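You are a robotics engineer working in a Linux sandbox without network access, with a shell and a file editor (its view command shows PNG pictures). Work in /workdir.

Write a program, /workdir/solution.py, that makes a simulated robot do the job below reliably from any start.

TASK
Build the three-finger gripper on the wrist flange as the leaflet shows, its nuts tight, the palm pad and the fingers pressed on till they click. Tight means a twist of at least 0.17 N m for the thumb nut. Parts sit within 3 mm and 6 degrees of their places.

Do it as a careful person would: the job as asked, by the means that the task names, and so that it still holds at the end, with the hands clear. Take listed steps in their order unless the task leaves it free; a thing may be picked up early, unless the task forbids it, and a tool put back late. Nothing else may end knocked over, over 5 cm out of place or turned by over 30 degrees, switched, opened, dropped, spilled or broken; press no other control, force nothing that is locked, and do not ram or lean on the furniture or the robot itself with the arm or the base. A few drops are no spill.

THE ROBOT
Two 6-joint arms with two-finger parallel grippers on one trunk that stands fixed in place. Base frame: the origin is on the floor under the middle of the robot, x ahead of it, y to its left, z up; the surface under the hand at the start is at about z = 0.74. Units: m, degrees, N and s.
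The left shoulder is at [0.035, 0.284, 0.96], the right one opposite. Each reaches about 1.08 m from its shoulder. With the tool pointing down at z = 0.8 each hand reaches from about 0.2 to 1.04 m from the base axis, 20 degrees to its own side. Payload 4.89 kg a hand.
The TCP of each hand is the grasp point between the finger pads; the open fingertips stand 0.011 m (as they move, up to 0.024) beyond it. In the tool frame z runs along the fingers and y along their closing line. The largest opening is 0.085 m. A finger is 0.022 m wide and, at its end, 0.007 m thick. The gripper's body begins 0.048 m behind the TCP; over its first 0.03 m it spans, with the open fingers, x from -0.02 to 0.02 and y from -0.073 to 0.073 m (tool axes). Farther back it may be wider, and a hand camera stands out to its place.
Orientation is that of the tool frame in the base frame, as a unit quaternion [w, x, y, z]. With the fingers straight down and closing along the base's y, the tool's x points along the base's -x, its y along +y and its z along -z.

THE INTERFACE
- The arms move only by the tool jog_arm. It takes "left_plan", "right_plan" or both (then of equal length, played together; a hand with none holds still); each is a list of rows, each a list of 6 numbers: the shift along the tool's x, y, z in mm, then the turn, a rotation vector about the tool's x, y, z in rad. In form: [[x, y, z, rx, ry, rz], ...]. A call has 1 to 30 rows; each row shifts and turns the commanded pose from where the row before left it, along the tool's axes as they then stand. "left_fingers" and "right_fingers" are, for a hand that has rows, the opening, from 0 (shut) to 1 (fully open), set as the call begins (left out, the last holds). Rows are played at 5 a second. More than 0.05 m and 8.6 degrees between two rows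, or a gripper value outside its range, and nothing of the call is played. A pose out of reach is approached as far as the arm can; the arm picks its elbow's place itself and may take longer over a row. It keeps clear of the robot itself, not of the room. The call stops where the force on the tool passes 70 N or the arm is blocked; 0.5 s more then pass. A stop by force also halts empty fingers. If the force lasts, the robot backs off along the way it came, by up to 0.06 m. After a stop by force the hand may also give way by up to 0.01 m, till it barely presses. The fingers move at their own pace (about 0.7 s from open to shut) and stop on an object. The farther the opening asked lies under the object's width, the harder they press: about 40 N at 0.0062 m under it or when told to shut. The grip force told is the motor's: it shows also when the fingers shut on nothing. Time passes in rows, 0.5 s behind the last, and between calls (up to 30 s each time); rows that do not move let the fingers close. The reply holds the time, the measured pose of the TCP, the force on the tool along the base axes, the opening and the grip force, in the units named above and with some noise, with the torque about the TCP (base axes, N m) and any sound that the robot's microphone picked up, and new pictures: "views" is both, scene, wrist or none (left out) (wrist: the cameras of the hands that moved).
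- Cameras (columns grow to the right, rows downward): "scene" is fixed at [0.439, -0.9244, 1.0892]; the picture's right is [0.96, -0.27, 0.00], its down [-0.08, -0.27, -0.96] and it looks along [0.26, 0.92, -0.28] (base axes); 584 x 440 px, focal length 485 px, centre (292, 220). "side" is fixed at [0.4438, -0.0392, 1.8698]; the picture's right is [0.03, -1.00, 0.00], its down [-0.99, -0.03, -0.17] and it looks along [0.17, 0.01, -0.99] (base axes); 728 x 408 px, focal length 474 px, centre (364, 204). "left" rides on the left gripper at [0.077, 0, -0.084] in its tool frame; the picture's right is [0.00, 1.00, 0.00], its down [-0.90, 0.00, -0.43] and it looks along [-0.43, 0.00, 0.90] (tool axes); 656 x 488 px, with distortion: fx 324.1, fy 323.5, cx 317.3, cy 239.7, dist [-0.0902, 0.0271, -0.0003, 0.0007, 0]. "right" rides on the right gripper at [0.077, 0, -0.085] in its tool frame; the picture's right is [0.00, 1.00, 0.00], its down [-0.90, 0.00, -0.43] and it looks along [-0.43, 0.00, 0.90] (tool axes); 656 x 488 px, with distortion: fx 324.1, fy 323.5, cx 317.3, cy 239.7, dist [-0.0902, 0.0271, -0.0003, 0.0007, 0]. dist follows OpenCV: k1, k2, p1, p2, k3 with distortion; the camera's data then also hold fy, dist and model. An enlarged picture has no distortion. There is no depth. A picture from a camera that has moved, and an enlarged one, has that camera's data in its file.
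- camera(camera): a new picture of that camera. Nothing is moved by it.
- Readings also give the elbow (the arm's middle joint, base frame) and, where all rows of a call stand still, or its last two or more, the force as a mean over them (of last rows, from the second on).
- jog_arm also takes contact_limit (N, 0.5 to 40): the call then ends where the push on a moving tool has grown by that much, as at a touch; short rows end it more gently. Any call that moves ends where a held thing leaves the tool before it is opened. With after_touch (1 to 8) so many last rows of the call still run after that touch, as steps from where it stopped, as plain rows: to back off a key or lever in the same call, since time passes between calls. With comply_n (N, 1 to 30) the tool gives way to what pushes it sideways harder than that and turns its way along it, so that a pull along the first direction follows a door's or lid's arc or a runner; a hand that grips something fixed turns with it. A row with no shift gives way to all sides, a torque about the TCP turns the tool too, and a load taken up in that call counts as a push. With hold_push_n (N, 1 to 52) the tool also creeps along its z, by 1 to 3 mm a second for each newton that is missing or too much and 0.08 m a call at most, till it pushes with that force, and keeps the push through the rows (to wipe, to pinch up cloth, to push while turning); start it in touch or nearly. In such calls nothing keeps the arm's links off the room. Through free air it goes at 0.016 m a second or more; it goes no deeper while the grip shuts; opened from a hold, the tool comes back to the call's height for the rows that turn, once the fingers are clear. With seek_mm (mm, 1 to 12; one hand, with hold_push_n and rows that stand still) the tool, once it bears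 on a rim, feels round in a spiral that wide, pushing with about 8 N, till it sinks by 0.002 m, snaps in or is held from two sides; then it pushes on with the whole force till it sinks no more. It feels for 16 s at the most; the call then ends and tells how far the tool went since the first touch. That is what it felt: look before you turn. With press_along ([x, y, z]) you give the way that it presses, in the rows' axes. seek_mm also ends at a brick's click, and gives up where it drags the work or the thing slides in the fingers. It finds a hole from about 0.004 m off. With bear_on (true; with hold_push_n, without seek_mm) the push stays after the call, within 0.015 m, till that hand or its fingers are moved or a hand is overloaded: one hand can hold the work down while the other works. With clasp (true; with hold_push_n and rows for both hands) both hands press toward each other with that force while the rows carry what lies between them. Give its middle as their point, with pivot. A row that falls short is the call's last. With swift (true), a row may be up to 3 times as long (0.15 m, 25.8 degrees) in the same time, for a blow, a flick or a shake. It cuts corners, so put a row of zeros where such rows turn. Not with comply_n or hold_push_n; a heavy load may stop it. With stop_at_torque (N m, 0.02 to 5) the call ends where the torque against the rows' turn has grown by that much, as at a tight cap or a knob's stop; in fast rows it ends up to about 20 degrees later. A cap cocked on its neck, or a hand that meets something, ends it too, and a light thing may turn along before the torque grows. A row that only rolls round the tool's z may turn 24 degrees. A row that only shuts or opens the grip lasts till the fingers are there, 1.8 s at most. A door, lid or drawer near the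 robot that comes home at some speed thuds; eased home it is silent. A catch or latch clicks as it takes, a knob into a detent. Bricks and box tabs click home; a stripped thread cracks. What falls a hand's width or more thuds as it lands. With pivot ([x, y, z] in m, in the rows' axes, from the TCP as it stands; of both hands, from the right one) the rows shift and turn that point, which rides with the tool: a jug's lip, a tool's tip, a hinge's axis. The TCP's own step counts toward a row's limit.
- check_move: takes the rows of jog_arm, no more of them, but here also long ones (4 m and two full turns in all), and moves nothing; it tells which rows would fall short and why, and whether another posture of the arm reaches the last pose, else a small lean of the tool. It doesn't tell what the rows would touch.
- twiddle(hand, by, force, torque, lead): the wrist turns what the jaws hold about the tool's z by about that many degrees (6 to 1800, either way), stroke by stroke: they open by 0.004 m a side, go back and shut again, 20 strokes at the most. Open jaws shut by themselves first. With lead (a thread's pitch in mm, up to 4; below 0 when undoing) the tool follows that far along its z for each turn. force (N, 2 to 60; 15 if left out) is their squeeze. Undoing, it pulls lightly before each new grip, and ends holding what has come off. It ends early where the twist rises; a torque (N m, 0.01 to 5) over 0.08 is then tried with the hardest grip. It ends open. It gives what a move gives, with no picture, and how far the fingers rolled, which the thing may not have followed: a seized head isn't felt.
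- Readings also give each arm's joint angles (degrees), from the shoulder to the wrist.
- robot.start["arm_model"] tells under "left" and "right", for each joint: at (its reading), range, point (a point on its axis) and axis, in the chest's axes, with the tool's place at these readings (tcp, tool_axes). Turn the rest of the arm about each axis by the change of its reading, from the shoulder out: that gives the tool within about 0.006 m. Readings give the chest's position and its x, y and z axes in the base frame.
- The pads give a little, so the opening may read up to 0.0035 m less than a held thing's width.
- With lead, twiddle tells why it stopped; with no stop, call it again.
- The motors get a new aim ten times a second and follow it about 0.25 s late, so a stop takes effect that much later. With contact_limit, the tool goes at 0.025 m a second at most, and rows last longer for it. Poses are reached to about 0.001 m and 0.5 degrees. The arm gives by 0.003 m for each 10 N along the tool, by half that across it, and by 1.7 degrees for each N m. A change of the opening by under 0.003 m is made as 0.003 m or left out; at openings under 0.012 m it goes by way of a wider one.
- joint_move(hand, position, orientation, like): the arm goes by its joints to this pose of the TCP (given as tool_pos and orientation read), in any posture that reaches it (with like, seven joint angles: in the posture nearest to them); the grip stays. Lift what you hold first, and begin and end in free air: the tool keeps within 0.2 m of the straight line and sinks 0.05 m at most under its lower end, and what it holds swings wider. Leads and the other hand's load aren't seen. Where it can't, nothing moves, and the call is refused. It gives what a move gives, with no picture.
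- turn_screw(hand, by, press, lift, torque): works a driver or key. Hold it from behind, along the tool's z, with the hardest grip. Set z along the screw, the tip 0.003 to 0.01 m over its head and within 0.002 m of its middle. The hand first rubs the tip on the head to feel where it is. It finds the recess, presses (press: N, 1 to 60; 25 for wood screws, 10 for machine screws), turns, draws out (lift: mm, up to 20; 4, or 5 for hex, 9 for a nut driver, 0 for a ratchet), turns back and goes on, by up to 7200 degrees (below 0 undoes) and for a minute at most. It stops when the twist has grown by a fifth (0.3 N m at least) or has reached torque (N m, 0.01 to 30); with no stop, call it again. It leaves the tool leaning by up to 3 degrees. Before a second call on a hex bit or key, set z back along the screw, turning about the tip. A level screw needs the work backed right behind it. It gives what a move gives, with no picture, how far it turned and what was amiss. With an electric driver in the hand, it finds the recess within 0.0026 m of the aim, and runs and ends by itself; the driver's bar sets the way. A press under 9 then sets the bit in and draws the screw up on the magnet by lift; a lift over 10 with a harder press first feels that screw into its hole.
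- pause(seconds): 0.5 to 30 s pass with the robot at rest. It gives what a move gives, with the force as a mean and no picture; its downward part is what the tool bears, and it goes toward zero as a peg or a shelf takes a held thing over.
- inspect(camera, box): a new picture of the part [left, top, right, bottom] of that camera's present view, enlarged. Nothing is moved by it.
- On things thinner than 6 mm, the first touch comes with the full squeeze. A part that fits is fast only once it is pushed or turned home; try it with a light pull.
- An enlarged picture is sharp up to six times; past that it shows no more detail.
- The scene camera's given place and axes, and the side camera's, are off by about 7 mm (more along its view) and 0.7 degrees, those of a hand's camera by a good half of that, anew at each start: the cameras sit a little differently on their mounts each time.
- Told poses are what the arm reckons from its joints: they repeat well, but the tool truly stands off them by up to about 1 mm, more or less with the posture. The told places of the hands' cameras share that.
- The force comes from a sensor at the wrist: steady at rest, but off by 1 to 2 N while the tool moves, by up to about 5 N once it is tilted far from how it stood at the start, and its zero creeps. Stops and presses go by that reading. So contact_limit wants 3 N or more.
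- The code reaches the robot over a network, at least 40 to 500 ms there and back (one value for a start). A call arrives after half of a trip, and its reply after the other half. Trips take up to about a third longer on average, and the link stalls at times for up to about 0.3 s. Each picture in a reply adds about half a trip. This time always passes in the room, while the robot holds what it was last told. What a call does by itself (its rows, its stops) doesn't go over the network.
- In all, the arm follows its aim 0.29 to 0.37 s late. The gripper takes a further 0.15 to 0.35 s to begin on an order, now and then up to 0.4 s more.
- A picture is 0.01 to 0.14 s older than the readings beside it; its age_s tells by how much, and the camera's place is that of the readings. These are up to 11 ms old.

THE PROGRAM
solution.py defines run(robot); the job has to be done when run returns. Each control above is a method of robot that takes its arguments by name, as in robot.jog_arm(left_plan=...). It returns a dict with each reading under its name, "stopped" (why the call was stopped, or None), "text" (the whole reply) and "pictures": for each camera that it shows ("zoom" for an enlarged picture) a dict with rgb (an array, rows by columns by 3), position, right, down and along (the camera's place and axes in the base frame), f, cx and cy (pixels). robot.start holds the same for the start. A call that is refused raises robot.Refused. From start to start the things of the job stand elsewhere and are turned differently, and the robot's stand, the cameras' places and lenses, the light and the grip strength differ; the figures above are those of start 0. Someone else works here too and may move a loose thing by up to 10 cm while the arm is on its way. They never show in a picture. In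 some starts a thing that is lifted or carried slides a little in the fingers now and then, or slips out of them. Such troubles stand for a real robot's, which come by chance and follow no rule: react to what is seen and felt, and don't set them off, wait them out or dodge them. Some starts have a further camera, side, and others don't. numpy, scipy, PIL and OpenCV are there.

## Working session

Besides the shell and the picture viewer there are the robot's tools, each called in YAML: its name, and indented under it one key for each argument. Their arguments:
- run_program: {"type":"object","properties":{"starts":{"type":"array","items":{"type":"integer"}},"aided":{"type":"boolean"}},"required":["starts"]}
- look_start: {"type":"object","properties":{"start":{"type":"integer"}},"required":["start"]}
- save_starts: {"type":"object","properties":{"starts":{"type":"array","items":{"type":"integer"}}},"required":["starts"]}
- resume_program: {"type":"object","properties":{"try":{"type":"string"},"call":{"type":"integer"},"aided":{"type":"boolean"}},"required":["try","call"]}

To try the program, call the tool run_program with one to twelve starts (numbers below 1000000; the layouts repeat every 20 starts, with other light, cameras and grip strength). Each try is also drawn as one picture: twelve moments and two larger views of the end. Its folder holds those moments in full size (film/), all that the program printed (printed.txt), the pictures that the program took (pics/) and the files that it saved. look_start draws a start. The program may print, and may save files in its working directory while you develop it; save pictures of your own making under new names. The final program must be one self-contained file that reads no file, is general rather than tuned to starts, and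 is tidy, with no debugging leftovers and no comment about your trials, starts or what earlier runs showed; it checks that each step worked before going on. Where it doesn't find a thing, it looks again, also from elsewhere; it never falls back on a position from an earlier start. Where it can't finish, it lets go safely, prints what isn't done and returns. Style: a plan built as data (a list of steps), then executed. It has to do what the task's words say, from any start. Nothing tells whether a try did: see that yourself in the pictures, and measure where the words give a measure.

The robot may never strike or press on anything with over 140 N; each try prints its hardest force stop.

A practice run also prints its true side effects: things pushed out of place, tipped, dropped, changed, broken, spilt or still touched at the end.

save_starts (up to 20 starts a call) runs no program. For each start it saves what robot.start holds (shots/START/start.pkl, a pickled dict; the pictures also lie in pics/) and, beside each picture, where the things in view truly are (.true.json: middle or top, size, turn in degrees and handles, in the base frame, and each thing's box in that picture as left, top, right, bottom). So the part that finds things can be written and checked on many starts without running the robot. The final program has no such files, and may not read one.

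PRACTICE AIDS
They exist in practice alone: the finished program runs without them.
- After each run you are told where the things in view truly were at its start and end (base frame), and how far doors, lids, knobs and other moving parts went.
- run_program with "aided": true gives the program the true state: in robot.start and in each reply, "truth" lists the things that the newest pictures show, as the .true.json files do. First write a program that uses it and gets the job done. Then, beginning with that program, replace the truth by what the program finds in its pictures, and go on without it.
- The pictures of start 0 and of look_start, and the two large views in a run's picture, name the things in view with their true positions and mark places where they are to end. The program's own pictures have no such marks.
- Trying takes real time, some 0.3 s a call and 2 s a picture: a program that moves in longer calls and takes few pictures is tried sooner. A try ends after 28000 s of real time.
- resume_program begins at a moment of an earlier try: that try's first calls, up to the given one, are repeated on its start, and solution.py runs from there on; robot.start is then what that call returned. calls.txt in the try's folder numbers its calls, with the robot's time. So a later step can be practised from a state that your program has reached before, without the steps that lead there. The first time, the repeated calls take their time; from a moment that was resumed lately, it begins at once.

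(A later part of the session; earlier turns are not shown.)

```bash
cd /workdir; ls; wc -l src/*.py dev/*; ls runs
```

```text
dev
pics
runs
shots
solution.py
src
start0
   119 src/a_geometry.py
   258 src/b_shapes.py
   348 src/c_vision.py
   176 src/d_arm.py
   293 src/e_bench.py
   193 src/f_grips.py
   311 src/g_work.py
    35 src/h_plan.py
    74 dev/base.py
     2 dev/build.sh
    83 dev/bundle.py
    23 dev/det.py
     9 dev/dm.py
    26 dev/exp1.py
   102 dev/geo.py
    73 dev/harness.py
  1733 dev/lib.py
    36 dev/models.py
    12 dev/mont.py
    29 dev/plantest.py
     8 dev/resume.sh
     6 dev/sub.py
    37 dev/tune.py
    53 dev/util.py
  4039 total
002_start0
003_start0
004_start1
005_start0
006_start0
007_start0
008_start0
009_start0
009_start1
009_start2
009_start3
010_start10
010_start11
010_start12
010_start13
010_start14
010_start15
010_start4
010_start5
010_start6
010_start7
010_start8
010_start9
011_start16
011_start17
011_start18
011_start19
012_start21
012_start22
012_start34
013_start20
013_start39
014_start20
014_start39
015_start20
016_start39
017_start20
018_start20
```

```bash
cd /workdir; cat src/a_geometry.py src/b_shapes.py
```

```text
"""Builds the three-finger gripper on the wrist flange, in the leaflet's order.

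Parts are found by fitting edge models to the hand cameras' pictures. Each one is taken with a grip that is checked
against everything round it (by way of a free spot on the bench where it first has to be turned), measured again in the
jaws just over its place, put in by feel, and checked. Shapes are written in mm; all else is in m, degrees and N.
"""
import heapq
import itertools
import math
from collections import Counter
from dataclasses import dataclass
from functools import cached_property, lru_cache

import cv2
import numpy as np
from scipy.ndimage import (binary_closing, binary_dilation, binary_erosion, binary_opening, distance_transform_edt,
                           find_objects, label)
from scipy.optimize import least_squares
from scipy.spatial.transform import Rotation
from scipy.stats import siegelslopes

MM = 0.001
X, Y, Z = np.eye(3)


class Trouble(Exception):
    """A try at a step went wrong; the step may be tried again."""


class Dropped(Trouble):
    """The held thing has left the jaws near this place."""

    def __init__(self, place):
        super().__init__("it slipped out of the jaws")
        self.place = place


class GiveUp(Exception):
    """The job cannot be finished."""


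# ------------------------------------------------------------------------------------------------------- geometry

def unit(v):
    v = np.asarray(v, float)
    return v / np.maximum(np.linalg.norm(v, axis=-1, keepdims=True), 1e-12)


def length(v):
    return float(np.linalg.norm(v))


def wrap(angle, period=360):
    return (angle + period / 2) % period - period / 2


def pose(R, p):
    T = np.eye(4)
    T[:3, :3], T[:3, 3] = R, p
    return T


def frame(p=(0, 0, 0), rx=0, ry=0, rz=0):
    return pose(Rotation.from_euler("xyz", [rx, ry, rz], degrees=True).as_matrix(), p)


def twist(v):
    """The pose for a shift v[:3] and a rotation vector v[3:]."""
    return pose(cv2.Rodrigues(np.array(v[3:], float))[0], v[:3])


def untwist(T):
    return np.r_[T[:3, 3], Rotation.from_matrix(T[:3, :3]).as_rotvec()]


def inv(T):
    return pose(T[:3, :3].T, -T[:3, :3].T @ T[:3, 3])


def carry(T, points):
    return np.asarray(points, float) @ T[:3, :3].T + T[:3, 3]


def shifted(T, by):
    return pose(T[:3, :3], T[:3, 3] + by)


def apart(A, B):
    """Distance and angle between two poses."""
    d = untwist(inv(A) @ B)
    return length(d[:3]), math.degrees(length(d[3:]))


def angle(a, b):
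    return math.degrees(math.acos(max(-1.0, min(1.0, float(a @ b)))))


def bearing(v):
    return math.degrees(math.atan2(v[1], v[0]))


def swing(a, b):
    """The shortest turn that takes direction a to direction b, as a rotation vector."""
    axis = np.cross(a, b)
    return math.radians(angle(a, b)) * (unit(axis) if length(axis) > 1e-9 else unit(np.cross(a, a[[1, 2, 0]] + X)))


def turned(T, rotvec, about):
    """T turned about a point, in the base frame."""
    return twist(np.r_[about, rotvec]) @ shifted(T, -np.asarray(about))


def level(T, z):
    """T set upright at height z."""
    return frame((T[0, 3], T[1, 3], z), rz=bearing(T[:3, 0]))


DOWN = frame(ry=180)


# --------------------------------------------------------------------------------------------------------- shapes

@dataclass
class Piece:
    """Edges from a to b with the normals of their two faces; a convex solid also has its bounding planes."""
    a: np.ndarray
    b: np.ndarray
    na: np.ndarray
    nb: np.ndarray
    planes: np.ndarray = None

    def moved(self, T):
        R, planes = T[:3, :3], None
        if self.planes is not None:
            normals = self.planes[:, :3] @ R.T
            planes = np.c_[normals, self.planes[:, 3] + normals @ T[:3, 3]]
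        return Piece(carry(T, self.a), carry(T, self.b), self.na @ R.T, self.nb @ R.T, planes)


def circle(r, z, n=32, at=(0, 0)):
    a = np.arange(n) * 2 * np.pi / n
    return np.c_[at[0] + r * np.cos(a), at[1] + r * np.sin(a), np.full(n, float(z))]


def rectangle(sx, sy, z, r=0, at=(0, 0)):
    return np.array([[at[0] + i * (sx / 2 - r) + r * math.cos(a), at[1] + j * (sy / 2 - r) + r * math.sin(a), z]
                     for k, (i, j) in enumerate([(1, 1), (-1, 1), (-1, -1), (1, -1)])
                     for a in (np.radians(90 * k + np.linspace(0, 90, 5)) if r else [0])])


def blunt_triangle(flat, corner):
    h = (2 * flat - corner) / math.sqrt(3)
    return np.concatenate([carry(frame(rz=a), [[corner, -h, 0], [corner, h, 0]]) for a in (0, 120, 240)])


def inset(outline, by, z):
    """A convex outline drawn in on all sides, at height z."""
    xy = np.array(outline, float)[:, :2]
    n = unit(np.roll(xy, -1, 0) - xy)[:, ::-1] * [-1, 1]
    n *= np.sign(np.sum(n * (xy.mean(0) - xy)))
    m = np.roll(n, 1, 0)
    return np.c_[xy + by * (n + m) / (1 + np.sum(n * m, 1))[:, None], np.full(len(xy), float(z))]


def loft(rings):
    """The convex solid through rings of equally many points."""
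    def flat(*arrays):
        return np.concatenate([a.reshape(-1, 3) for a in arrays])
    V = np.array(rings, float)
    W, middle = np.roll(V, -1, 1), flat(V).mean(0)
    sides = unit(np.cross(W[1:] - V[:-1], V[1:] - W[:-1]))
    sides *= np.sign(np.sum(sides * ((V[1:] + W[:-1]) / 2 - middle), -1))[..., None]
    caps = unit(np.cross(V, W).sum(1))[[0, -1]]
    caps *= np.sign(np.sum(caps * (V[[0, -1]].mean(1) - middle), -1))[:, None]
    faces = np.concatenate([np.broadcast_to(caps[0], V[:1].shape), sides, np.broadcast_to(caps[1], V[:1].shape)])
    normals = flat(sides, caps)
    return Piece(flat(V, V[:-1]), flat(W, V[1:]), flat(faces[:-1], sides), flat(faces[1:], np.roll(sides, 1, 1)),
                 np.c_[normals, np.max(flat(V) @ normals.T, 0)])


def mark(ring, normal=Z):
    """A closed line on a face: a hole's rim, a label's border."""
    normals = np.tile(normal, (len(ring), 1))
    return Piece(ring, np.roll(ring, -1, 0), normals, normals)


def chamfered(z0, z1, low, high):
    return [(low, z0)] * bool(low) + [(0, z0 + low), (0, z1 - high)] + [(high, z1)] * bool(high)


def cylinder(r, z0, z1, low=0, high=0, at=(0, 0)):
    return loft([circle(r - c, z, 96 if r > 30 else 32, at) for c, z in chamfered(z0, z1, low, high)])


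def block(sx, sy, z0, z1, r=0, low=0, high=0, at=(0, 0)):
    return loft([rectangle(sx - 2 * c, sy - 2 * c, z, r and r - c, at) for c, z in chamfered(z0, z1, low, high)])


def prism(outline, z0, z1, high=0):
    return loft([inset(outline, c, z) for c, z in chamfered(z0, z1, 0, high)])


def thrice(*pieces):
    return [p.moved(frame(rz=a)) for a in (0, 120, 240) for p in pieces]


class Shape:
    """Points along a thing's edges, for finding it in pictures, and its solids, for what it hides."""

    def __init__(self, pieces, step=1.0):
        a, b, na, nb = (np.concatenate([getattr(p, key) for p in pieces]) for key in ("a", "b", "na", "nb"))
        drawn = np.concatenate([np.full(len(p.a), p.planes is None) for p in pieces])
        size = np.linalg.norm(b - a, axis=1)
        counts = np.where(size > 0.3, np.maximum(np.round(size / step), 1), 0).astype(int)
        i = np.repeat(np.arange(len(a)), counts)
        along = np.concatenate([(np.arange(n) + 0.5) / n for n in counts if n])
        self.points = (a[i] + along[:, None] * (b - a)[i]) * MM
        self.tangents, self.na, self.nb = unit(b - a)[i], na[i], nb[i]
        self.sharp = (drawn | (np.sum(na * nb, 1) < 0.87))[i]
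        self.probes = self.points + (1.1 * MM * na * drawn[:, None])[i]      # a hole's inner rim lies under the face
        self.solids = [(p.planes[:, :3], p.planes[:, 3] * MM, p.a.mean(0) * MM,
                        np.linalg.norm(p.a - p.a.mean(0), axis=1).max() * MM) for p in pieces if p.planes is not None]
        self.corners = a * MM
        self.middle = (self.corners.min(0) + self.corners.max(0)) / 2
        self.radius = np.linalg.norm(self.corners - self.middle, axis=1).max()

    def hides(self, points, eye, grow=-0.05 * MM):
        """Which of the points the solids hide from the eye."""
        hidden, sight = np.zeros(len(points), bool), eye - points
        towards = unit(sight)
        for normals, offsets, centre, radius in self.solids:
            rel = centre - points
            near = np.sum(rel * rel, 1) - np.sum(rel * towards, 1) ** 2 < (radius + abs(grow)) ** 2
            k = np.flatnonzero(near & ~hidden)
            if len(k):
                rate = sight[k] @ normals.T
                cross = (offsets + grow - points[k] @ normals.T) / np.where(abs(rate) < 1e-12, 1e-12, rate)
                hidden[k] = np.where(rate < 0, cross, 0).max(1) < np.where(rate >= 0, cross, 1).min(1)
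        return hidden

    def depth(self, points):
        """How deep the points lie in the solids; below zero outside."""
        return np.max([(offsets - points @ normals.T).min(1) for normals, offsets, _, _ in self.solids], 0)

    def seen(self, eye, most=None):
        """The indices of the edge points that show from the eye: creases and outlines."""
        sight = eye - self.points
        a, b = np.sum(sight * self.na, 1) > 0, np.sum(sight * self.nb, 1) > 0
        k = np.flatnonzero(np.where(self.sharp, a | b, a != b))
        if most and len(k) > most:
            k = k[np.linspace(0, len(k) - 1, most).astype(int)]
        return k[~self.hides(self.probes[k], eye)]

    @lru_cache(maxsize=None)
    def cloud(self, spacing=2.5 * MM):
        """Points that stand for the thing in checks for room."""
        points = [self.points]
        for normals, offsets, centre, radius in self.solids:
            cell = max(2 * spacing, radius / 16)
            grid = centre + np.reshape(np.meshgrid(*[np.arange(-radius, radius, cell)] * 3), (3, -1)).T
            heights = grid @ normals.T - offsets
            face, height = heights.argmax(1), heights.max(1)
            points.append((grid - height[:, None] * normals[face])[(height <= 0) & (height > -cell)])
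        points = np.concatenate(points)
        return points[np.unique(np.round(points / spacing), axis=0, return_index=True)[1]]


def cam_slot(half, z):
    """The outline of one of the cam disc's spiral slots."""
    a = np.radians(np.linspace(-36.5, 22.3, 12))
    line = (26 + 9.1 * a)[:, None] * np.c_[np.cos(a), np.sin(a)]
    t = unit(np.gradient(line, axis=0))
    n = t[:, ::-1] * [1, -1]
    arc = np.radians(np.arange(30, 180, 30))[:, None]
    ends = [line[k] + s * (half + 0.15) * (np.cos(arc) * n[k] + np.sin(arc) * t[k]) for k, s in ((-1, 1), (0, -1))]
    outline = np.concatenate([line + half * n, ends[0], (line - half * n)[::-1], ends[1]])
    return np.c_[outline, np.full(len(outline), z)]


def finger_pieces():
    side_on = [prism([(-9.85, 13.5), (9.85, 13.5), (13, 45.9), (-1, 44.6)], -8.85, 8.85),
               prism([(-1, 44.6), (13, 45.9), (-2.85, 79.55), (-9.95, 77.75)], -8.85, 8.85),
               prism([(-2.9, 50.8), (-9.85, 76.7), (-12.75, 75.9), (-5.8, 50)], -7.7, 7.7)]
    return [block(19.7, 22, 0, 13.5, 2)] + [p.moved(frame(rx=90)) for p in side_on]


STUD_CIRCLE = 48
SHAPES = {
    "flange": Shape([block(155.3, 155.3, 0, 7.9, 8), cylinder(60.85, 7.9, 19.7), block(56.6, 38, 19.7, 27.6, 3, at=(12, 0)),
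                     mark(rectangle(50.4, 32.4, 27.6, at=(12, 0))), mark(rectangle(11.1, 80.2, 7.9, at=(-70.1, 0)))]
                    + [cylinder(5.9, 7.9, 12.5, at=(i * 64, j * 64)) for i in (1, -1) for j in (1, -1)]
                    + thrice(cylinder(3.85, 19.7, 87.7, 0, 0.95, (-STUD_CIRCLE, 0))), 1.5),
    "servo": Shape([block(46, 28, 0, 28, 2.5, 0.4, 0.4, (12, 0)), cylinder(7, 28, 34, 0, 0.8),
                    prism(blunt_triangle(4.5, 6.25), 34, 43, 1), mark(rectangle(18, 22, 28, at=(22, 0)))]),
    "sleeve": Shape([cylinder(9, 0, 28.1, 0.4, 0.4), mark(circle(5.3, 28.1)), mark(circle(4.4, 27.35)),
                     mark(circle(5.3, 0), -Z)]),
    "guide": Shape([cylinder(61, 0, 5), mark(circle(7.9, 5))]
                   + thrice(cylinder(9.4, 5, 24, at=(-STUD_CIRCLE, 0)), mark(circle(4.5, 24, at=(-STUD_CIRCLE, 0))),
                            block(21, 21, 5, 11.6, at=(47.5, 0)),
                            *[block(21, 5.5, 5, 24.3, 0, 0, 1.4, (47.5, s * 13.25)) for s in (1, -1)]), 1.5),
    "cam": Shape([cylinder(35.1, 0, 6.1), cylinder(10.95, 6.1, 17.2), mark(inset(blunt_triangle(4.75, 6.5), 0, 17.2))]
                 + thrice(mark(cam_slot(4.3, 6.1)), mark(cam_slot(3.4, 5.1)))),
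    "slider": Shape([block(38, 20, 0, 12, 2, 0.7, 0.5, (-3, 0)), block(14, 16, 12, 19.7, 0, 0, 0.8),
                     prism([(-4.5, -3.45), (4.5, -5.45), (4.5, 5.45), (-4.5, 3.45)], 19.7, 32.1, 1.2),
                     cylinder(3, -5, 0, 1, 0, (-15, 0))]),
    "cover": Shape([cylinder(61, 0, 5.3), cylinder(10, 5.3, 20.6, 0, 1.2)]
                   + thrice(mark(circle(4.65, 5.3, at=(-STUD_CIRCLE, 0))), mark(rectangle(25.35, 17.9, 5.3, at=(40.65, 0)))),
                   1.5),
    "nut": Shape([cylinder(11.6, 6.7, 17.9), cylinder(7.7, 0, 6.7), mark(circle(4.65, 17.9)), mark(circle(4.65, 0), -Z)]),
    "pad": Shape([cylinder(15.5, 0, 8), cylinder(15.5, 8, 14.8, 0, 1.45), mark(circle(10.8, 0), -Z)]),
    "finger": Shape(finger_pieces()),
    "rack": Shape([block(112, 182, 0, 9, 5)] + [mark(circle(4.1, 9, 16, (-38, y))) for y in (-58, 0, 58)]
                  + [cylinder(2.6, 9, 21, at=(33, y)) for y in (-58, 0, 58)], 2),
    "leaflet": Shape([prism([(0, 0), (240, 0), (146, 262)], -210, 210).moved(frame(rx=90)),
                      mark(rectangle(200, 404, 0, at=(108, 0))).moved(frame(ry=-60.9))], 4),
}


def fingertip(gap):
    """How far the fingertips stand beyond the TCP at this opening."""
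    return math.sqrt(0.0575 ** 2 - (gap / 2 - 0.0057) ** 2) - 0.033


@lru_cache(maxsize=None)
def hand_boxes(gap_mm):
    """The robot's hand as boxes (middle, half size) in the tool frame: first the jaws, then the rest."""
    g, tip = gap_mm / 2, fingertip(gap_mm * MM) / MM
    jaw = [(-11, 11, g, g + 7.5, tip - 38, tip), (-11, 11, g + 7, g + 14.5, tip - 38, tip - 5),
           (-14, 14, g, g + 24, tip - 50, tip - 27), (-14, 14, g, g + 32, tip - 62, tip - 40),
           (-20, 20, min(g, 9), g + 16, -50, tip - 38), (-14, 14, 12, max(g + 34, 64), -95, tip - 58)]
    spans = jaw + [(a, b, -d, -c, e, f) for a, b, c, d, e, f in jaw]
    spans += [(-21, 21, -43, 43, -100, -48), (-39, 39, -43, 43, -160, -78), (30, 100, -17, 17, -125, -80)]
    spans = np.reshape(spans, (-1, 3, 2)) * MM
    return spans.mean(2), (spans[..., 1] - spans[..., 0]) / 2


@lru_cache(maxsize=None)
def jaws_shape(gap_mm):
    middles, halves = (a[:12] / MM for a in hand_boxes(gap_mm))
    return Shape([block(2 * h[0], 2 * h[1], c[2] - h[2], c[2] + h[2], at=c[:2]) for c, h in zip(middles, halves)], 20)


@dataclass(eq=False)
class Thing:
    """A thing in the room and its pose."""
    kind: str
    T: np.ndarray
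    score: float = 0.0

    @property
    def shape(self):
        return SHAPES[self.kind]

    @property
    def middle(self):
        return carry(self.T, self.shape.middle)

    def cloud(self):
        return carry(self.T, self.shape.cloud())


def resting(kind, rx=0, ry=0):
    """A pose in which the thing lies on a level top, with its middle over the origin."""
    shape, T = SHAPES[kind], frame(rx=rx, ry=ry)
    return shifted(T, -np.r_[carry(T, shape.middle)[:2], carry(T, shape.corners)[:, 2].min()])


BENCH = 0.74
PERIOD = {"sleeve": 0, "nut": 0, "pad": 0, "guide": 120, "cam": 120, "cover": 120}     # turns that change nothing
RESTS = {kind: [resting(kind, *turn) for turn in turns] for kind, turns in {
    "flange": [(0,)], "rack": [(0,)], "guide": [(0,)], "cam": [(0,)], "cover": [(0,)],
    "servo": [(0,), (90,), (-90,), (0, 90), (0, -90)],
    "sleeve": [(0,), (90,)], "nut": [(0,), (180,), (90,)], "pad": [(0,), (180,), (90,)],
    "slider": [(34.6,), (-34.6,), (0, 9.4), (90,), (-90,), (0, 90), (0, -90)],
    "finger": [(91.8,), (-91.8,), (0,), (0, 86.1), (0, -87.8)]}.items()}

USUAL_RESTS = {"slider": 5, "finger": 2}        # how many of these occur without a fall
```

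```bash
cd /workdir; cat src/c_vision.py
```

```text
# --------------------------------------------------------------------------------------------------------- vision

def camera_pose(picture):
    return pose(Rotation.from_matrix(np.c_[picture["right"], picture["down"], picture["along"]]).as_matrix(),
                picture["position"])


def direction_field(image):
    """For each pixel, the direction across its edge as (cos, sin) of the doubled angle; short where there is none."""
    gx, gy = (cv2.Sobel(image, cv2.CV_32F, *d, scale=1 / 8) for d in ((1, 0), (0, 1)))
    xx, yy, xy = ((a * b).sum(2) for a, b in ((gx, gx), (gy, gy), (gx, gy)))
    return np.dstack([xx - yy, 2 * xy]) / (xx + yy + 0.25 ** 2)[..., None]


def doubled(normals):
    return np.c_[normals[:, 0] ** 2 - normals[:, 1] ** 2, 2 * normals[:, 0] * normals[:, 1]]


def sample(image, uv):
    uv = uv.astype(np.float32)
    return cv2.remap(image, uv[..., 0], uv[..., 1], cv2.INTER_LINEAR, borderMode=cv2.BORDER_REPLICATE)


class View:
    """An enlarged picture from a hand's camera."""

    def __init__(self, picture, arm):
        self.arm, self.tool, self.jaws = arm, arm.T, jaws_shape(round(arm.gap / MM))
        self.rgb, self.f, self.centre = picture["rgb"], picture["f"], np.array([picture["cx"], picture["cy"]]) - 0.5
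        self.image = cv2.GaussianBlur(np.sqrt(self.rgb.astype(np.float32) + 4), (0, 0), 0.8)
        self.size = np.array(self.rgb.shape[1::-1])

    @property
    def T(self):
        return self.tool @ self.arm.camera

    @cached_property
    def field(self):
        return direction_field(self.image)

    @cached_property
    def raw_tints(self):
        r, g, b = np.moveaxis(2 * np.log(self.image), 2, 0)
        return np.dstack([r - g, g - b, (r + g + b) / 3])

    @cached_property
    def tints(self):
        """Redness, yellowness and lightness of each pixel, against the bench's grey."""
        tints = self.raw_tints - np.r_[self.arm.grey, 0].astype(np.float32)
        grey = (abs(tints[..., :2]).max(2) < 0.08) & (tints[..., 2] > math.log(45))
        tints[..., 2] -= np.median(tints[grey, 2]) if grey.any() else math.log(120)
        return tints

    def coloured(self, kind):
        return COLOURS[kind](*np.moveaxis(self.tints, 2, 0)).astype(np.float32)

    def pixels(self, points):
        local = carry(inv(self.T), points)
        return self.centre + self.f * local[..., :2] / np.maximum(local[..., 2:], MM)

    def covers(self, points, margin=4):
        uv = self.pixels(points)
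        return ((uv > margin) & (uv < self.size - 1 - margin)).all(-1)

    def on_level(self, uv, z):
        """Where the rays through these pixels meet a level plane."""
        rays = np.c_[(uv - self.centre) / self.f, np.ones(len(uv))] @ self.T[:3, :3].T
        return self.T[:3, 3] + rays * (z - self.T[2, 3]) / np.minimum(rays[:, 2:], -0.3)

    def pixel_size(self, point):
        return carry(inv(self.T), point)[2] / self.f

    def hidden(self, points, things):
        """Which of the points lie outside the picture, or behind the jaws or one of the things."""
        eye = self.T[:3, 3]
        hidden = ~self.covers(points)
        for shape, T, grow in [(self.jaws, self.tool, 0.7 * MM)] + [(t.shape, t.T, 0.1 * MM) for t in things]:
            rel = carry(T, shape.middle) - points
            k = np.flatnonzero(~hidden & (np.linalg.norm(np.cross(rel, unit(eye - points)), axis=1) < shape.radius + MM))
            if len(k):
                hidden[k] = shape.hides(carry(inv(T), points[k]), carry(inv(T), eye), grow)
        return hidden

    def edges_of(self, things, others=(), most=600):
        """The things' edge points that should show here, their tangents, and what share of the edges that is."""
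        points, tangents, total = [], [], 0
        for thing in things:
            k = thing.shape.seen(carry(inv(thing.T), self.T[:3, 3]), most)
            p = carry(thing.T, thing.shape.points[k])
            show = ~self.hidden(p, [t for t in [*things, *others] if t is not thing])
            points.append(p[show])
            tangents.append(thing.shape.tangents[k[show]] @ thing.T[:3, :3].T)
            total += len(k)
        return np.concatenate(points), np.concatenate(tangents), sum(map(len, points)) / max(total, 1)

    def across(self, points, tangents):
        """The points' pixels and the directions across their edges."""
        uv = self.pixels(points)
        return uv, unit(self.pixels(points + 1e-4 * tangents) - uv)[:, ::-1] * [-1, 1]

    def match(self, points, tangents, blur):
        """For each edge point: pixels to the picture's edge, how sure that is, and pixels gained for a shift of it."""
        uv, normals = self.across(points, tangents)
        steps = np.arange(-int(3 * blur) - 4, int(3 * blur) + 5)
        lines = uv[:, None] + steps[:, None] * normals[:, None]
        profile = sum(sample(self.image, lines + side * normals[:, None, ::-1] * [1, -1]) for side in (-2, 0, 2)) / 3
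        slope = np.linalg.norm(profile[:, 2:] - profile[:, :-2], axis=2) / 2
        before, at, after = slope[:, :-2], slope[:, 1:-1], slope[:, 2:]
        peak = (at > before) & (at >= after) & (at > 0.05)
        offset = steps[2:-2] + peak * (before - after) / 2 / np.minimum(before - 2 * at + after, -1e-6)
        weight = peak * at ** 2 / (at ** 2 + 0.15 ** 2) * np.exp(-0.5 * (offset / blur) ** 2)
        depth = carry(inv(self.T), points)[:, 2:]
        gain = np.c_[self.f * normals, -np.sum(normals * (uv - self.centre), 1)] / depth @ self.T[:3, :3].T
        return (weight * offset).sum(1) / (weight.sum(1) + 1e-9), weight.max(1), gain


def fit(views, things, spread, reach, others=(), axes=None, most=600):
    """Moves the things as one till their edges lie on the pictures'. Returns the move and a score from 0 to 1.

    spread tells how far they are likely to be off along (mm) and about (degrees) the axes; reach is the search width.
    """
    middle = things[0].middle
    axes = pose(np.eye(3) if axes is None else axes[:3, :3], middle)
    prior = np.diag((np.array(spread) * np.repeat([MM, math.radians(1)], 3)) ** -2.0)
    others = [t for t in others if t not in things]
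    views = [v for v in views if v.covers(middle, -things[0].shape.radius / v.pixel_size(middle))]
    move, score = np.eye(4), 0.0
    for widths in (reach * np.array([1, 1, 0.7, 0.5, 0.35]), reach * np.array([0.25, 0.17, 0.1, 0.05, 0, 0])):
        moved = [Thing(t.kind, move @ t.T) for t in things]
        edges = [(v, *v.edges_of(moved, others, most)[:2]) for v in views]
        edges = [(v, carry(inv(move), p), t @ move[:3, :3]) for v, p, t in edges if len(p) > 12]
        if not edges:
            return np.eye(4), 0.0
        for width in widths:
            H, b, sure = prior.copy(), -prior @ untwist(inv(axes) @ move @ axes), []
            for view, points, tangents in edges:
                size = view.pixel_size(middle)
                blur, points = max(width / size, 1, 0.15 * MM / size), carry(move, points)
                offset, weight, gain = view.match(points, tangents @ move[:3, :3].T, blur)
                J = np.c_[gain @ axes[:3, :3], np.cross(points - middle, gain) @ axes[:3, :3]]
                sure.append(weight)
                weight = weight / (weight + 0.3) / blur ** 2 * min(0.3, 60 / len(points))
                H, b = H + J.T @ (J * weight[:, None]), b + J.T @ (weight * offset)
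            move, score = axes @ twist(np.linalg.solve(H, b)) @ inv(axes) @ move, np.concatenate(sure).mean()
    return move, score


def refitted(views, thing, spread, reach, others=(), axes=None, most=600):
    move, score = fit(views, [thing], spread, reach, others, axes, most)
    return Thing(thing.kind, move @ thing.T, score)


def calibrate(arm, views, flange):
    """Finds the camera's true place on the hand from views of the flange; returns the flange as this arm sees it."""
    for reach in (6 * MM, 1.5 * MM):
        fits = [(v, refitted([v], flange, (10, 10, 10, 2, 2, 2), reach, most=1500)) for v in views]
        best = max(seen.score for _, seen in fits)
        fits = [(v.tool, inv(v.T) @ seen.T) for v, seen in fits if seen.score > 0.75 * best]
        if best < 0.35 or len(fits) < 4:
            raise Trouble("the flange does not show well enough to calibrate the camera")
        disc = frame((0, 0, 20 * MM))

        def errors(x):
            camera, T = arm.camera @ twist(x[:6]), flange.T @ twist(x[6:])
            off = [untwist(inv(T @ disc) @ tool @ camera @ seen @ disc) / [4e-4, 4e-4, 4e-4, 3e-3, 3e-3, 2e-3]
                   for tool, seen in fits]
            return np.r_[np.ravel(off), x[:6] / 0.01, T[2, :2] / 2e-3, (T[2, 3] - BENCH) / 1e-3]
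        x = least_squares(errors, np.zeros(12), loss="soft_l1", x_scale=1e-3).x
        arm.camera, flange = arm.camera @ twist(x[:6]), Thing("flange", flange.T @ twist(x[6:]), best)
    return flange


COLOURS = {
    "flange": lambda red, yellow, light: light > 0.15,
    "cover": lambda red, yellow, light: light > 0.1,
    "finger": lambda red, yellow, light: (light > 0.2) & (abs(red) < 0.3) & (abs(yellow) < 0.3),
    "sleeve": lambda red, yellow, light: (abs(red) < 0.3) & (abs(yellow) < 0.3),
    "servo": lambda red, yellow, light: light < -0.25,
    "pad": lambda red, yellow, light: light < -0.2,
    "guide": lambda red, yellow, light: (red < -0.2) & (yellow < -0.2),
    "slider": lambda red, yellow, light: (red > 0.45) & (yellow < 0.45),
    "cam": lambda red, yellow, light: yellow > 0.55,
    "nut": lambda red, yellow, light: yellow > 0.55,
    "rack": lambda red, yellow, light: (red > 0.1) & (yellow > 0.15),
}


def turns_of(kind, rest, step):
    period = PERIOD.get(kind, 360) if abs(rest[2, 2]) > 0.99 else 360
    return np.arange(0, period or 1, step)


@lru_cache(maxsize=None)
def stencils(kind, which):
    """A resting thing's edges from above at each turn, as kernels; with their height and the size of their cells."""
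    shape, rest = SHAPES[kind], RESTS[kind][which]
    k = shape.seen(carry(inv(rest), 2 * Z))
    points, tangents = carry(rest, shape.points[k]), shape.tangents[k] @ rest[:3, :3].T
    heights = points[:, 2]
    height = max(heights, key=lambda z: np.sum(abs(heights - z) < 3 * MM) + z)
    keep = (abs(heights - height) < 12 * MM) & (abs(tangents[:, 2]) < 0.8)
    cell = max(1.2 * MM, shape.radius / 22)
    n, kernels = int(shape.radius / cell) + 1, []
    for turn in turns_of(kind, rest, 7.5):
        R, kernel = frame(rz=turn)[:3, :3], np.zeros((2 * n + 1, 2 * n + 1, 2), np.float32)
        i, j = np.round(points[keep] @ R[:2].T / cell).astype(int).T + n
        np.add.at(kernel, (j, i), -doubled(unit(tangents[keep] @ R[:2].T)) / keep.sum())
        kernels.append(kernel)
    return height, cell, kernels


def likely_places(view, kind, which, floor):
    """The places on a level where this view has the outline and colour of such a thing, with their scores."""
    height, cell, kernels = stencils(kind, which)
    corners = view.on_level(view.size * np.array([[0, 0], [0, 1], [1, 0], [1, 1]]), floor + height)
    x, y = (np.arange(corners[:, i].min(), corners[:, i].max(), cell) for i in (0, 1))
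    grid = np.dstack([*np.meshgrid(x, y), np.full((len(y), len(x)), floor + height)])
    uv, inside, n = view.pixels(grid), view.covers(grid), len(kernels[0]) // 2
    soft = cv2.GaussianBlur(view.image, (0, 0), 0.5 * cell / view.pixel_size(grid[inside].mean(0)))
    field = direction_field(sample(soft, uv)) * inside[..., None]
    coloured = cv2.blur(sample(view.coloured(kind), uv) * inside, (n, n))
    busy = cv2.blur(np.linalg.norm(field, axis=2), (2 * n, 2 * n))
    score = np.zeros(inside.shape, np.float32)
    for rows, columns in find_objects(label((coloured > 0.12) & (busy > 0.03) & inside)[0]):
        box = tuple(slice(max(s.start - n, 0), s.stop + n) for s in (rows, columns))
        for kernel in kernels:
            match = sum(cv2.filter2D(field[box][..., c], -1, kernel[..., c], borderType=cv2.BORDER_CONSTANT) for c in (0, 1))
            score[box] = np.maximum(score[box], match * np.minimum(coloured[box] / 0.3, 1))
    peaks = (score == cv2.dilate(score, np.ones((n + 1, n + 1)))) & (score > 0.15) & inside
    return [(s, np.r_[p[:2], floor], view) for s, p in zip(score[peaks], grid[peaks])]


def likely_poses(view, kind, place, rests, count):
    """The ways of lying near this place that best explain the view."""
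    shape, size, found = SHAPES[kind], view.pixel_size(place), []
    cell = max(1.1 * MM, shape.radius / 32)
    field = cv2.GaussianBlur(view.field, (0, 0), cell / size)
    shifts = np.reshape(np.meshgrid(*[np.arange(-7, 8) * cell / size] * 2), (2, -1)).T
    for rest in (RESTS[kind][which] for which in rests):
        for turn in turns_of(kind, rest, 7.5):
            T = frame(place, rz=turn) @ rest
            k = shape.seen(carry(inv(T), view.T[:3, 3]), 200)
            uv, normals = view.across(carry(T, shape.points[k]), shape.tangents[k] @ T[:3, :3].T)
            scores = sample(field, uv + shifts[:, None]).reshape(len(shifts), -1) @ doubled(normals).ravel() / len(k)
            middle = carry(T, shape.middle)
            to = view.on_level(view.pixels(middle) + shifts[[scores.argmax()]], middle[2])[0]
            found.append(Thing(kind, shifted(T, to - middle), scores.max()))
    picked = []
    for thing in sorted(found, key=lambda t: -t.score):
        if len(picked) < count and all(apart(thing.T, t.T)[1] > 20 for t in picked):
            picked.append(thing)
    return picked


def likely_slips(view, held, pinch):
    """For each swing between the jaws, the held thing slid to where it best explains the view."""
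    R, found = view.tool[:3, :3], []
    field = cv2.GaussianBlur(view.field, (0, 0), 0.6 * MM / view.pixel_size(held.middle))
    shifts = np.reshape(np.meshgrid(np.arange(-9, 9.1), 0, np.arange(-5, 12.1)), (3, -1)).T @ R.T * MM
    for turn in (0, -4, 4, -8, 8, -13, 13, -18, 18, -24, 24, -31, 31, -39, 39):
        thing = Thing(held.kind, turned(held.T, math.radians(turn) * R[:, 1], pinch))
        points, tangents, _ = view.edges_of([thing], (), 300)
        if len(points) > 30:
            uv = view.pixels(points + shifts[:, None])
            scores = sample(field, uv).reshape(len(shifts), -1) @ doubled(view.across(points, tangents)[1]).ravel()
            found.append(Thing(held.kind, shifted(thing.T, shifts[scores.argmax()])))
    return found


def edge_score(view, thing, others):
    """How much of the thing's edges the view bears out, and what share of them it should show."""
    points, tangents, share = view.edges_of([thing], others, 400)
    if len(points) < 15:
        return 0.0, 0.0
    return view.match(points, tangents, max(1.2, 0.4 * MM / view.pixel_size(thing.middle)))[1].mean(), share


def rating(views, thing, others):
    """How well the views bear a thing out by its edges and its colour, from 0 to 1; None if they hardly show it."""
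    found, cloud, others = [], thing.cloud(), [t for t in others if t is not thing]
    for view in views:
        if view.covers(cloud).any():
            edges, share = edge_score(view, thing, others)
            shown = cloud[~view.hidden(cloud, others)]
            if share > 0.3 and len(shown):
                found.append((edges, sample(view.coloured(thing.kind), view.pixels(shown)[None]).mean(), share))
    if found:
        edges, colour, _ = np.average(found, 0, np.array(found)[:, 2])
        return edges * min(1, 0.4 + 1.2 * colour)


def examined(view, thing, spread, others, axes=None, reach=3 * MM):
    """The thing as it fits one close view best, with its score."""
    seen = refitted([view], thing, spread, reach, others, axes)
    seen.score = edge_score(view, seen, [t for t in others if t is not thing])[0]
    return seen


def laid_flat(thing):
    """The thing moved into the nearest pose in which it rests on the bare bench."""
    round_ = PERIOD.get(thing.kind) == 0
    up = thing.T[2, :3]
    rest = max(RESTS[thing.kind], key=lambda r: -abs(r[2, 2] - up[2]) if round_ else r[2, :3] @ up)
    if round_ and abs(rest[2, 2]) < 0.9:
        rest = rest @ frame(rz=bearing(rest[2, :3]) - bearing(up))
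    T = turned(thing.T, swing(thing.T[:3, :3] @ rest[2, :3], Z), thing.middle)
    return Thing(thing.kind, shifted(T, (BENCH + rest[2, 3] - T[2, 3]) * Z), thing.score)


def find(views, kind, count, known, rests, floor=BENCH):
    """Things of this kind in the views, apart from the known ones, where count are expected; the surest first."""
    radius, found, tried = SHAPES[kind].radius, [], []
    places = [place for view in views for which in rests for place in likely_places(view, kind, which, floor)]
    for _, place, view in sorted(places, key=lambda p: -p[0]):
        sure = [t for t in found if t.score > 0.62]
        near = [v for p, v in tried if length(place - p) < radius / 2]
        if len(tried) >= 3 * count + 5 or view in near or len(near) > 1 \
                or any(length((t.middle - place)[:2]) < radius / 2 for t in sure) \
                or view.hidden(place[None] + 14 * MM * Z, known)[0]:
            continue
        tried.append((place, view))
        guesses = [refitted([view], t, (4, 4, 1.5, 5, 5, 6), 3 * MM, known, most=300)
                   for t in likely_poses(view, kind, place, rests, 4)]
        for thing in sorted(guesses, key=lambda t: -t.score)[:2]:
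            for reach in (5 * MM, 2 * MM):
                thing = refitted(views, thing, (4, 4, 4, 5, 5, 6), reach, known, most=300)
            thing.score = rating(views, thing, known) or 0
            found.append(thing)
    return distinct([t for t in found if t.score > 0.3], known)


def distinct(things, known=()):
    """The things, the surest first, without those that overlap a surer or a known one."""
    picked = []
    for thing in sorted(things, key=lambda t: -t.score):
        if not any(overlap(thing, t) for t in [*known, *picked]):
            picked.append(thing)
    return picked


def overlap(a, b):
    """Whether two things would have to fill the same room."""
    if length(a.middle - b.middle) > a.shape.radius + b.shape.radius:
        return False
    inside = b.shape.depth(carry(inv(b.T), a.cloud()))
    return np.mean(inside > 2 * MM) > 0.05 or np.mean(inside > -1.5 * MM) > 0.5
```

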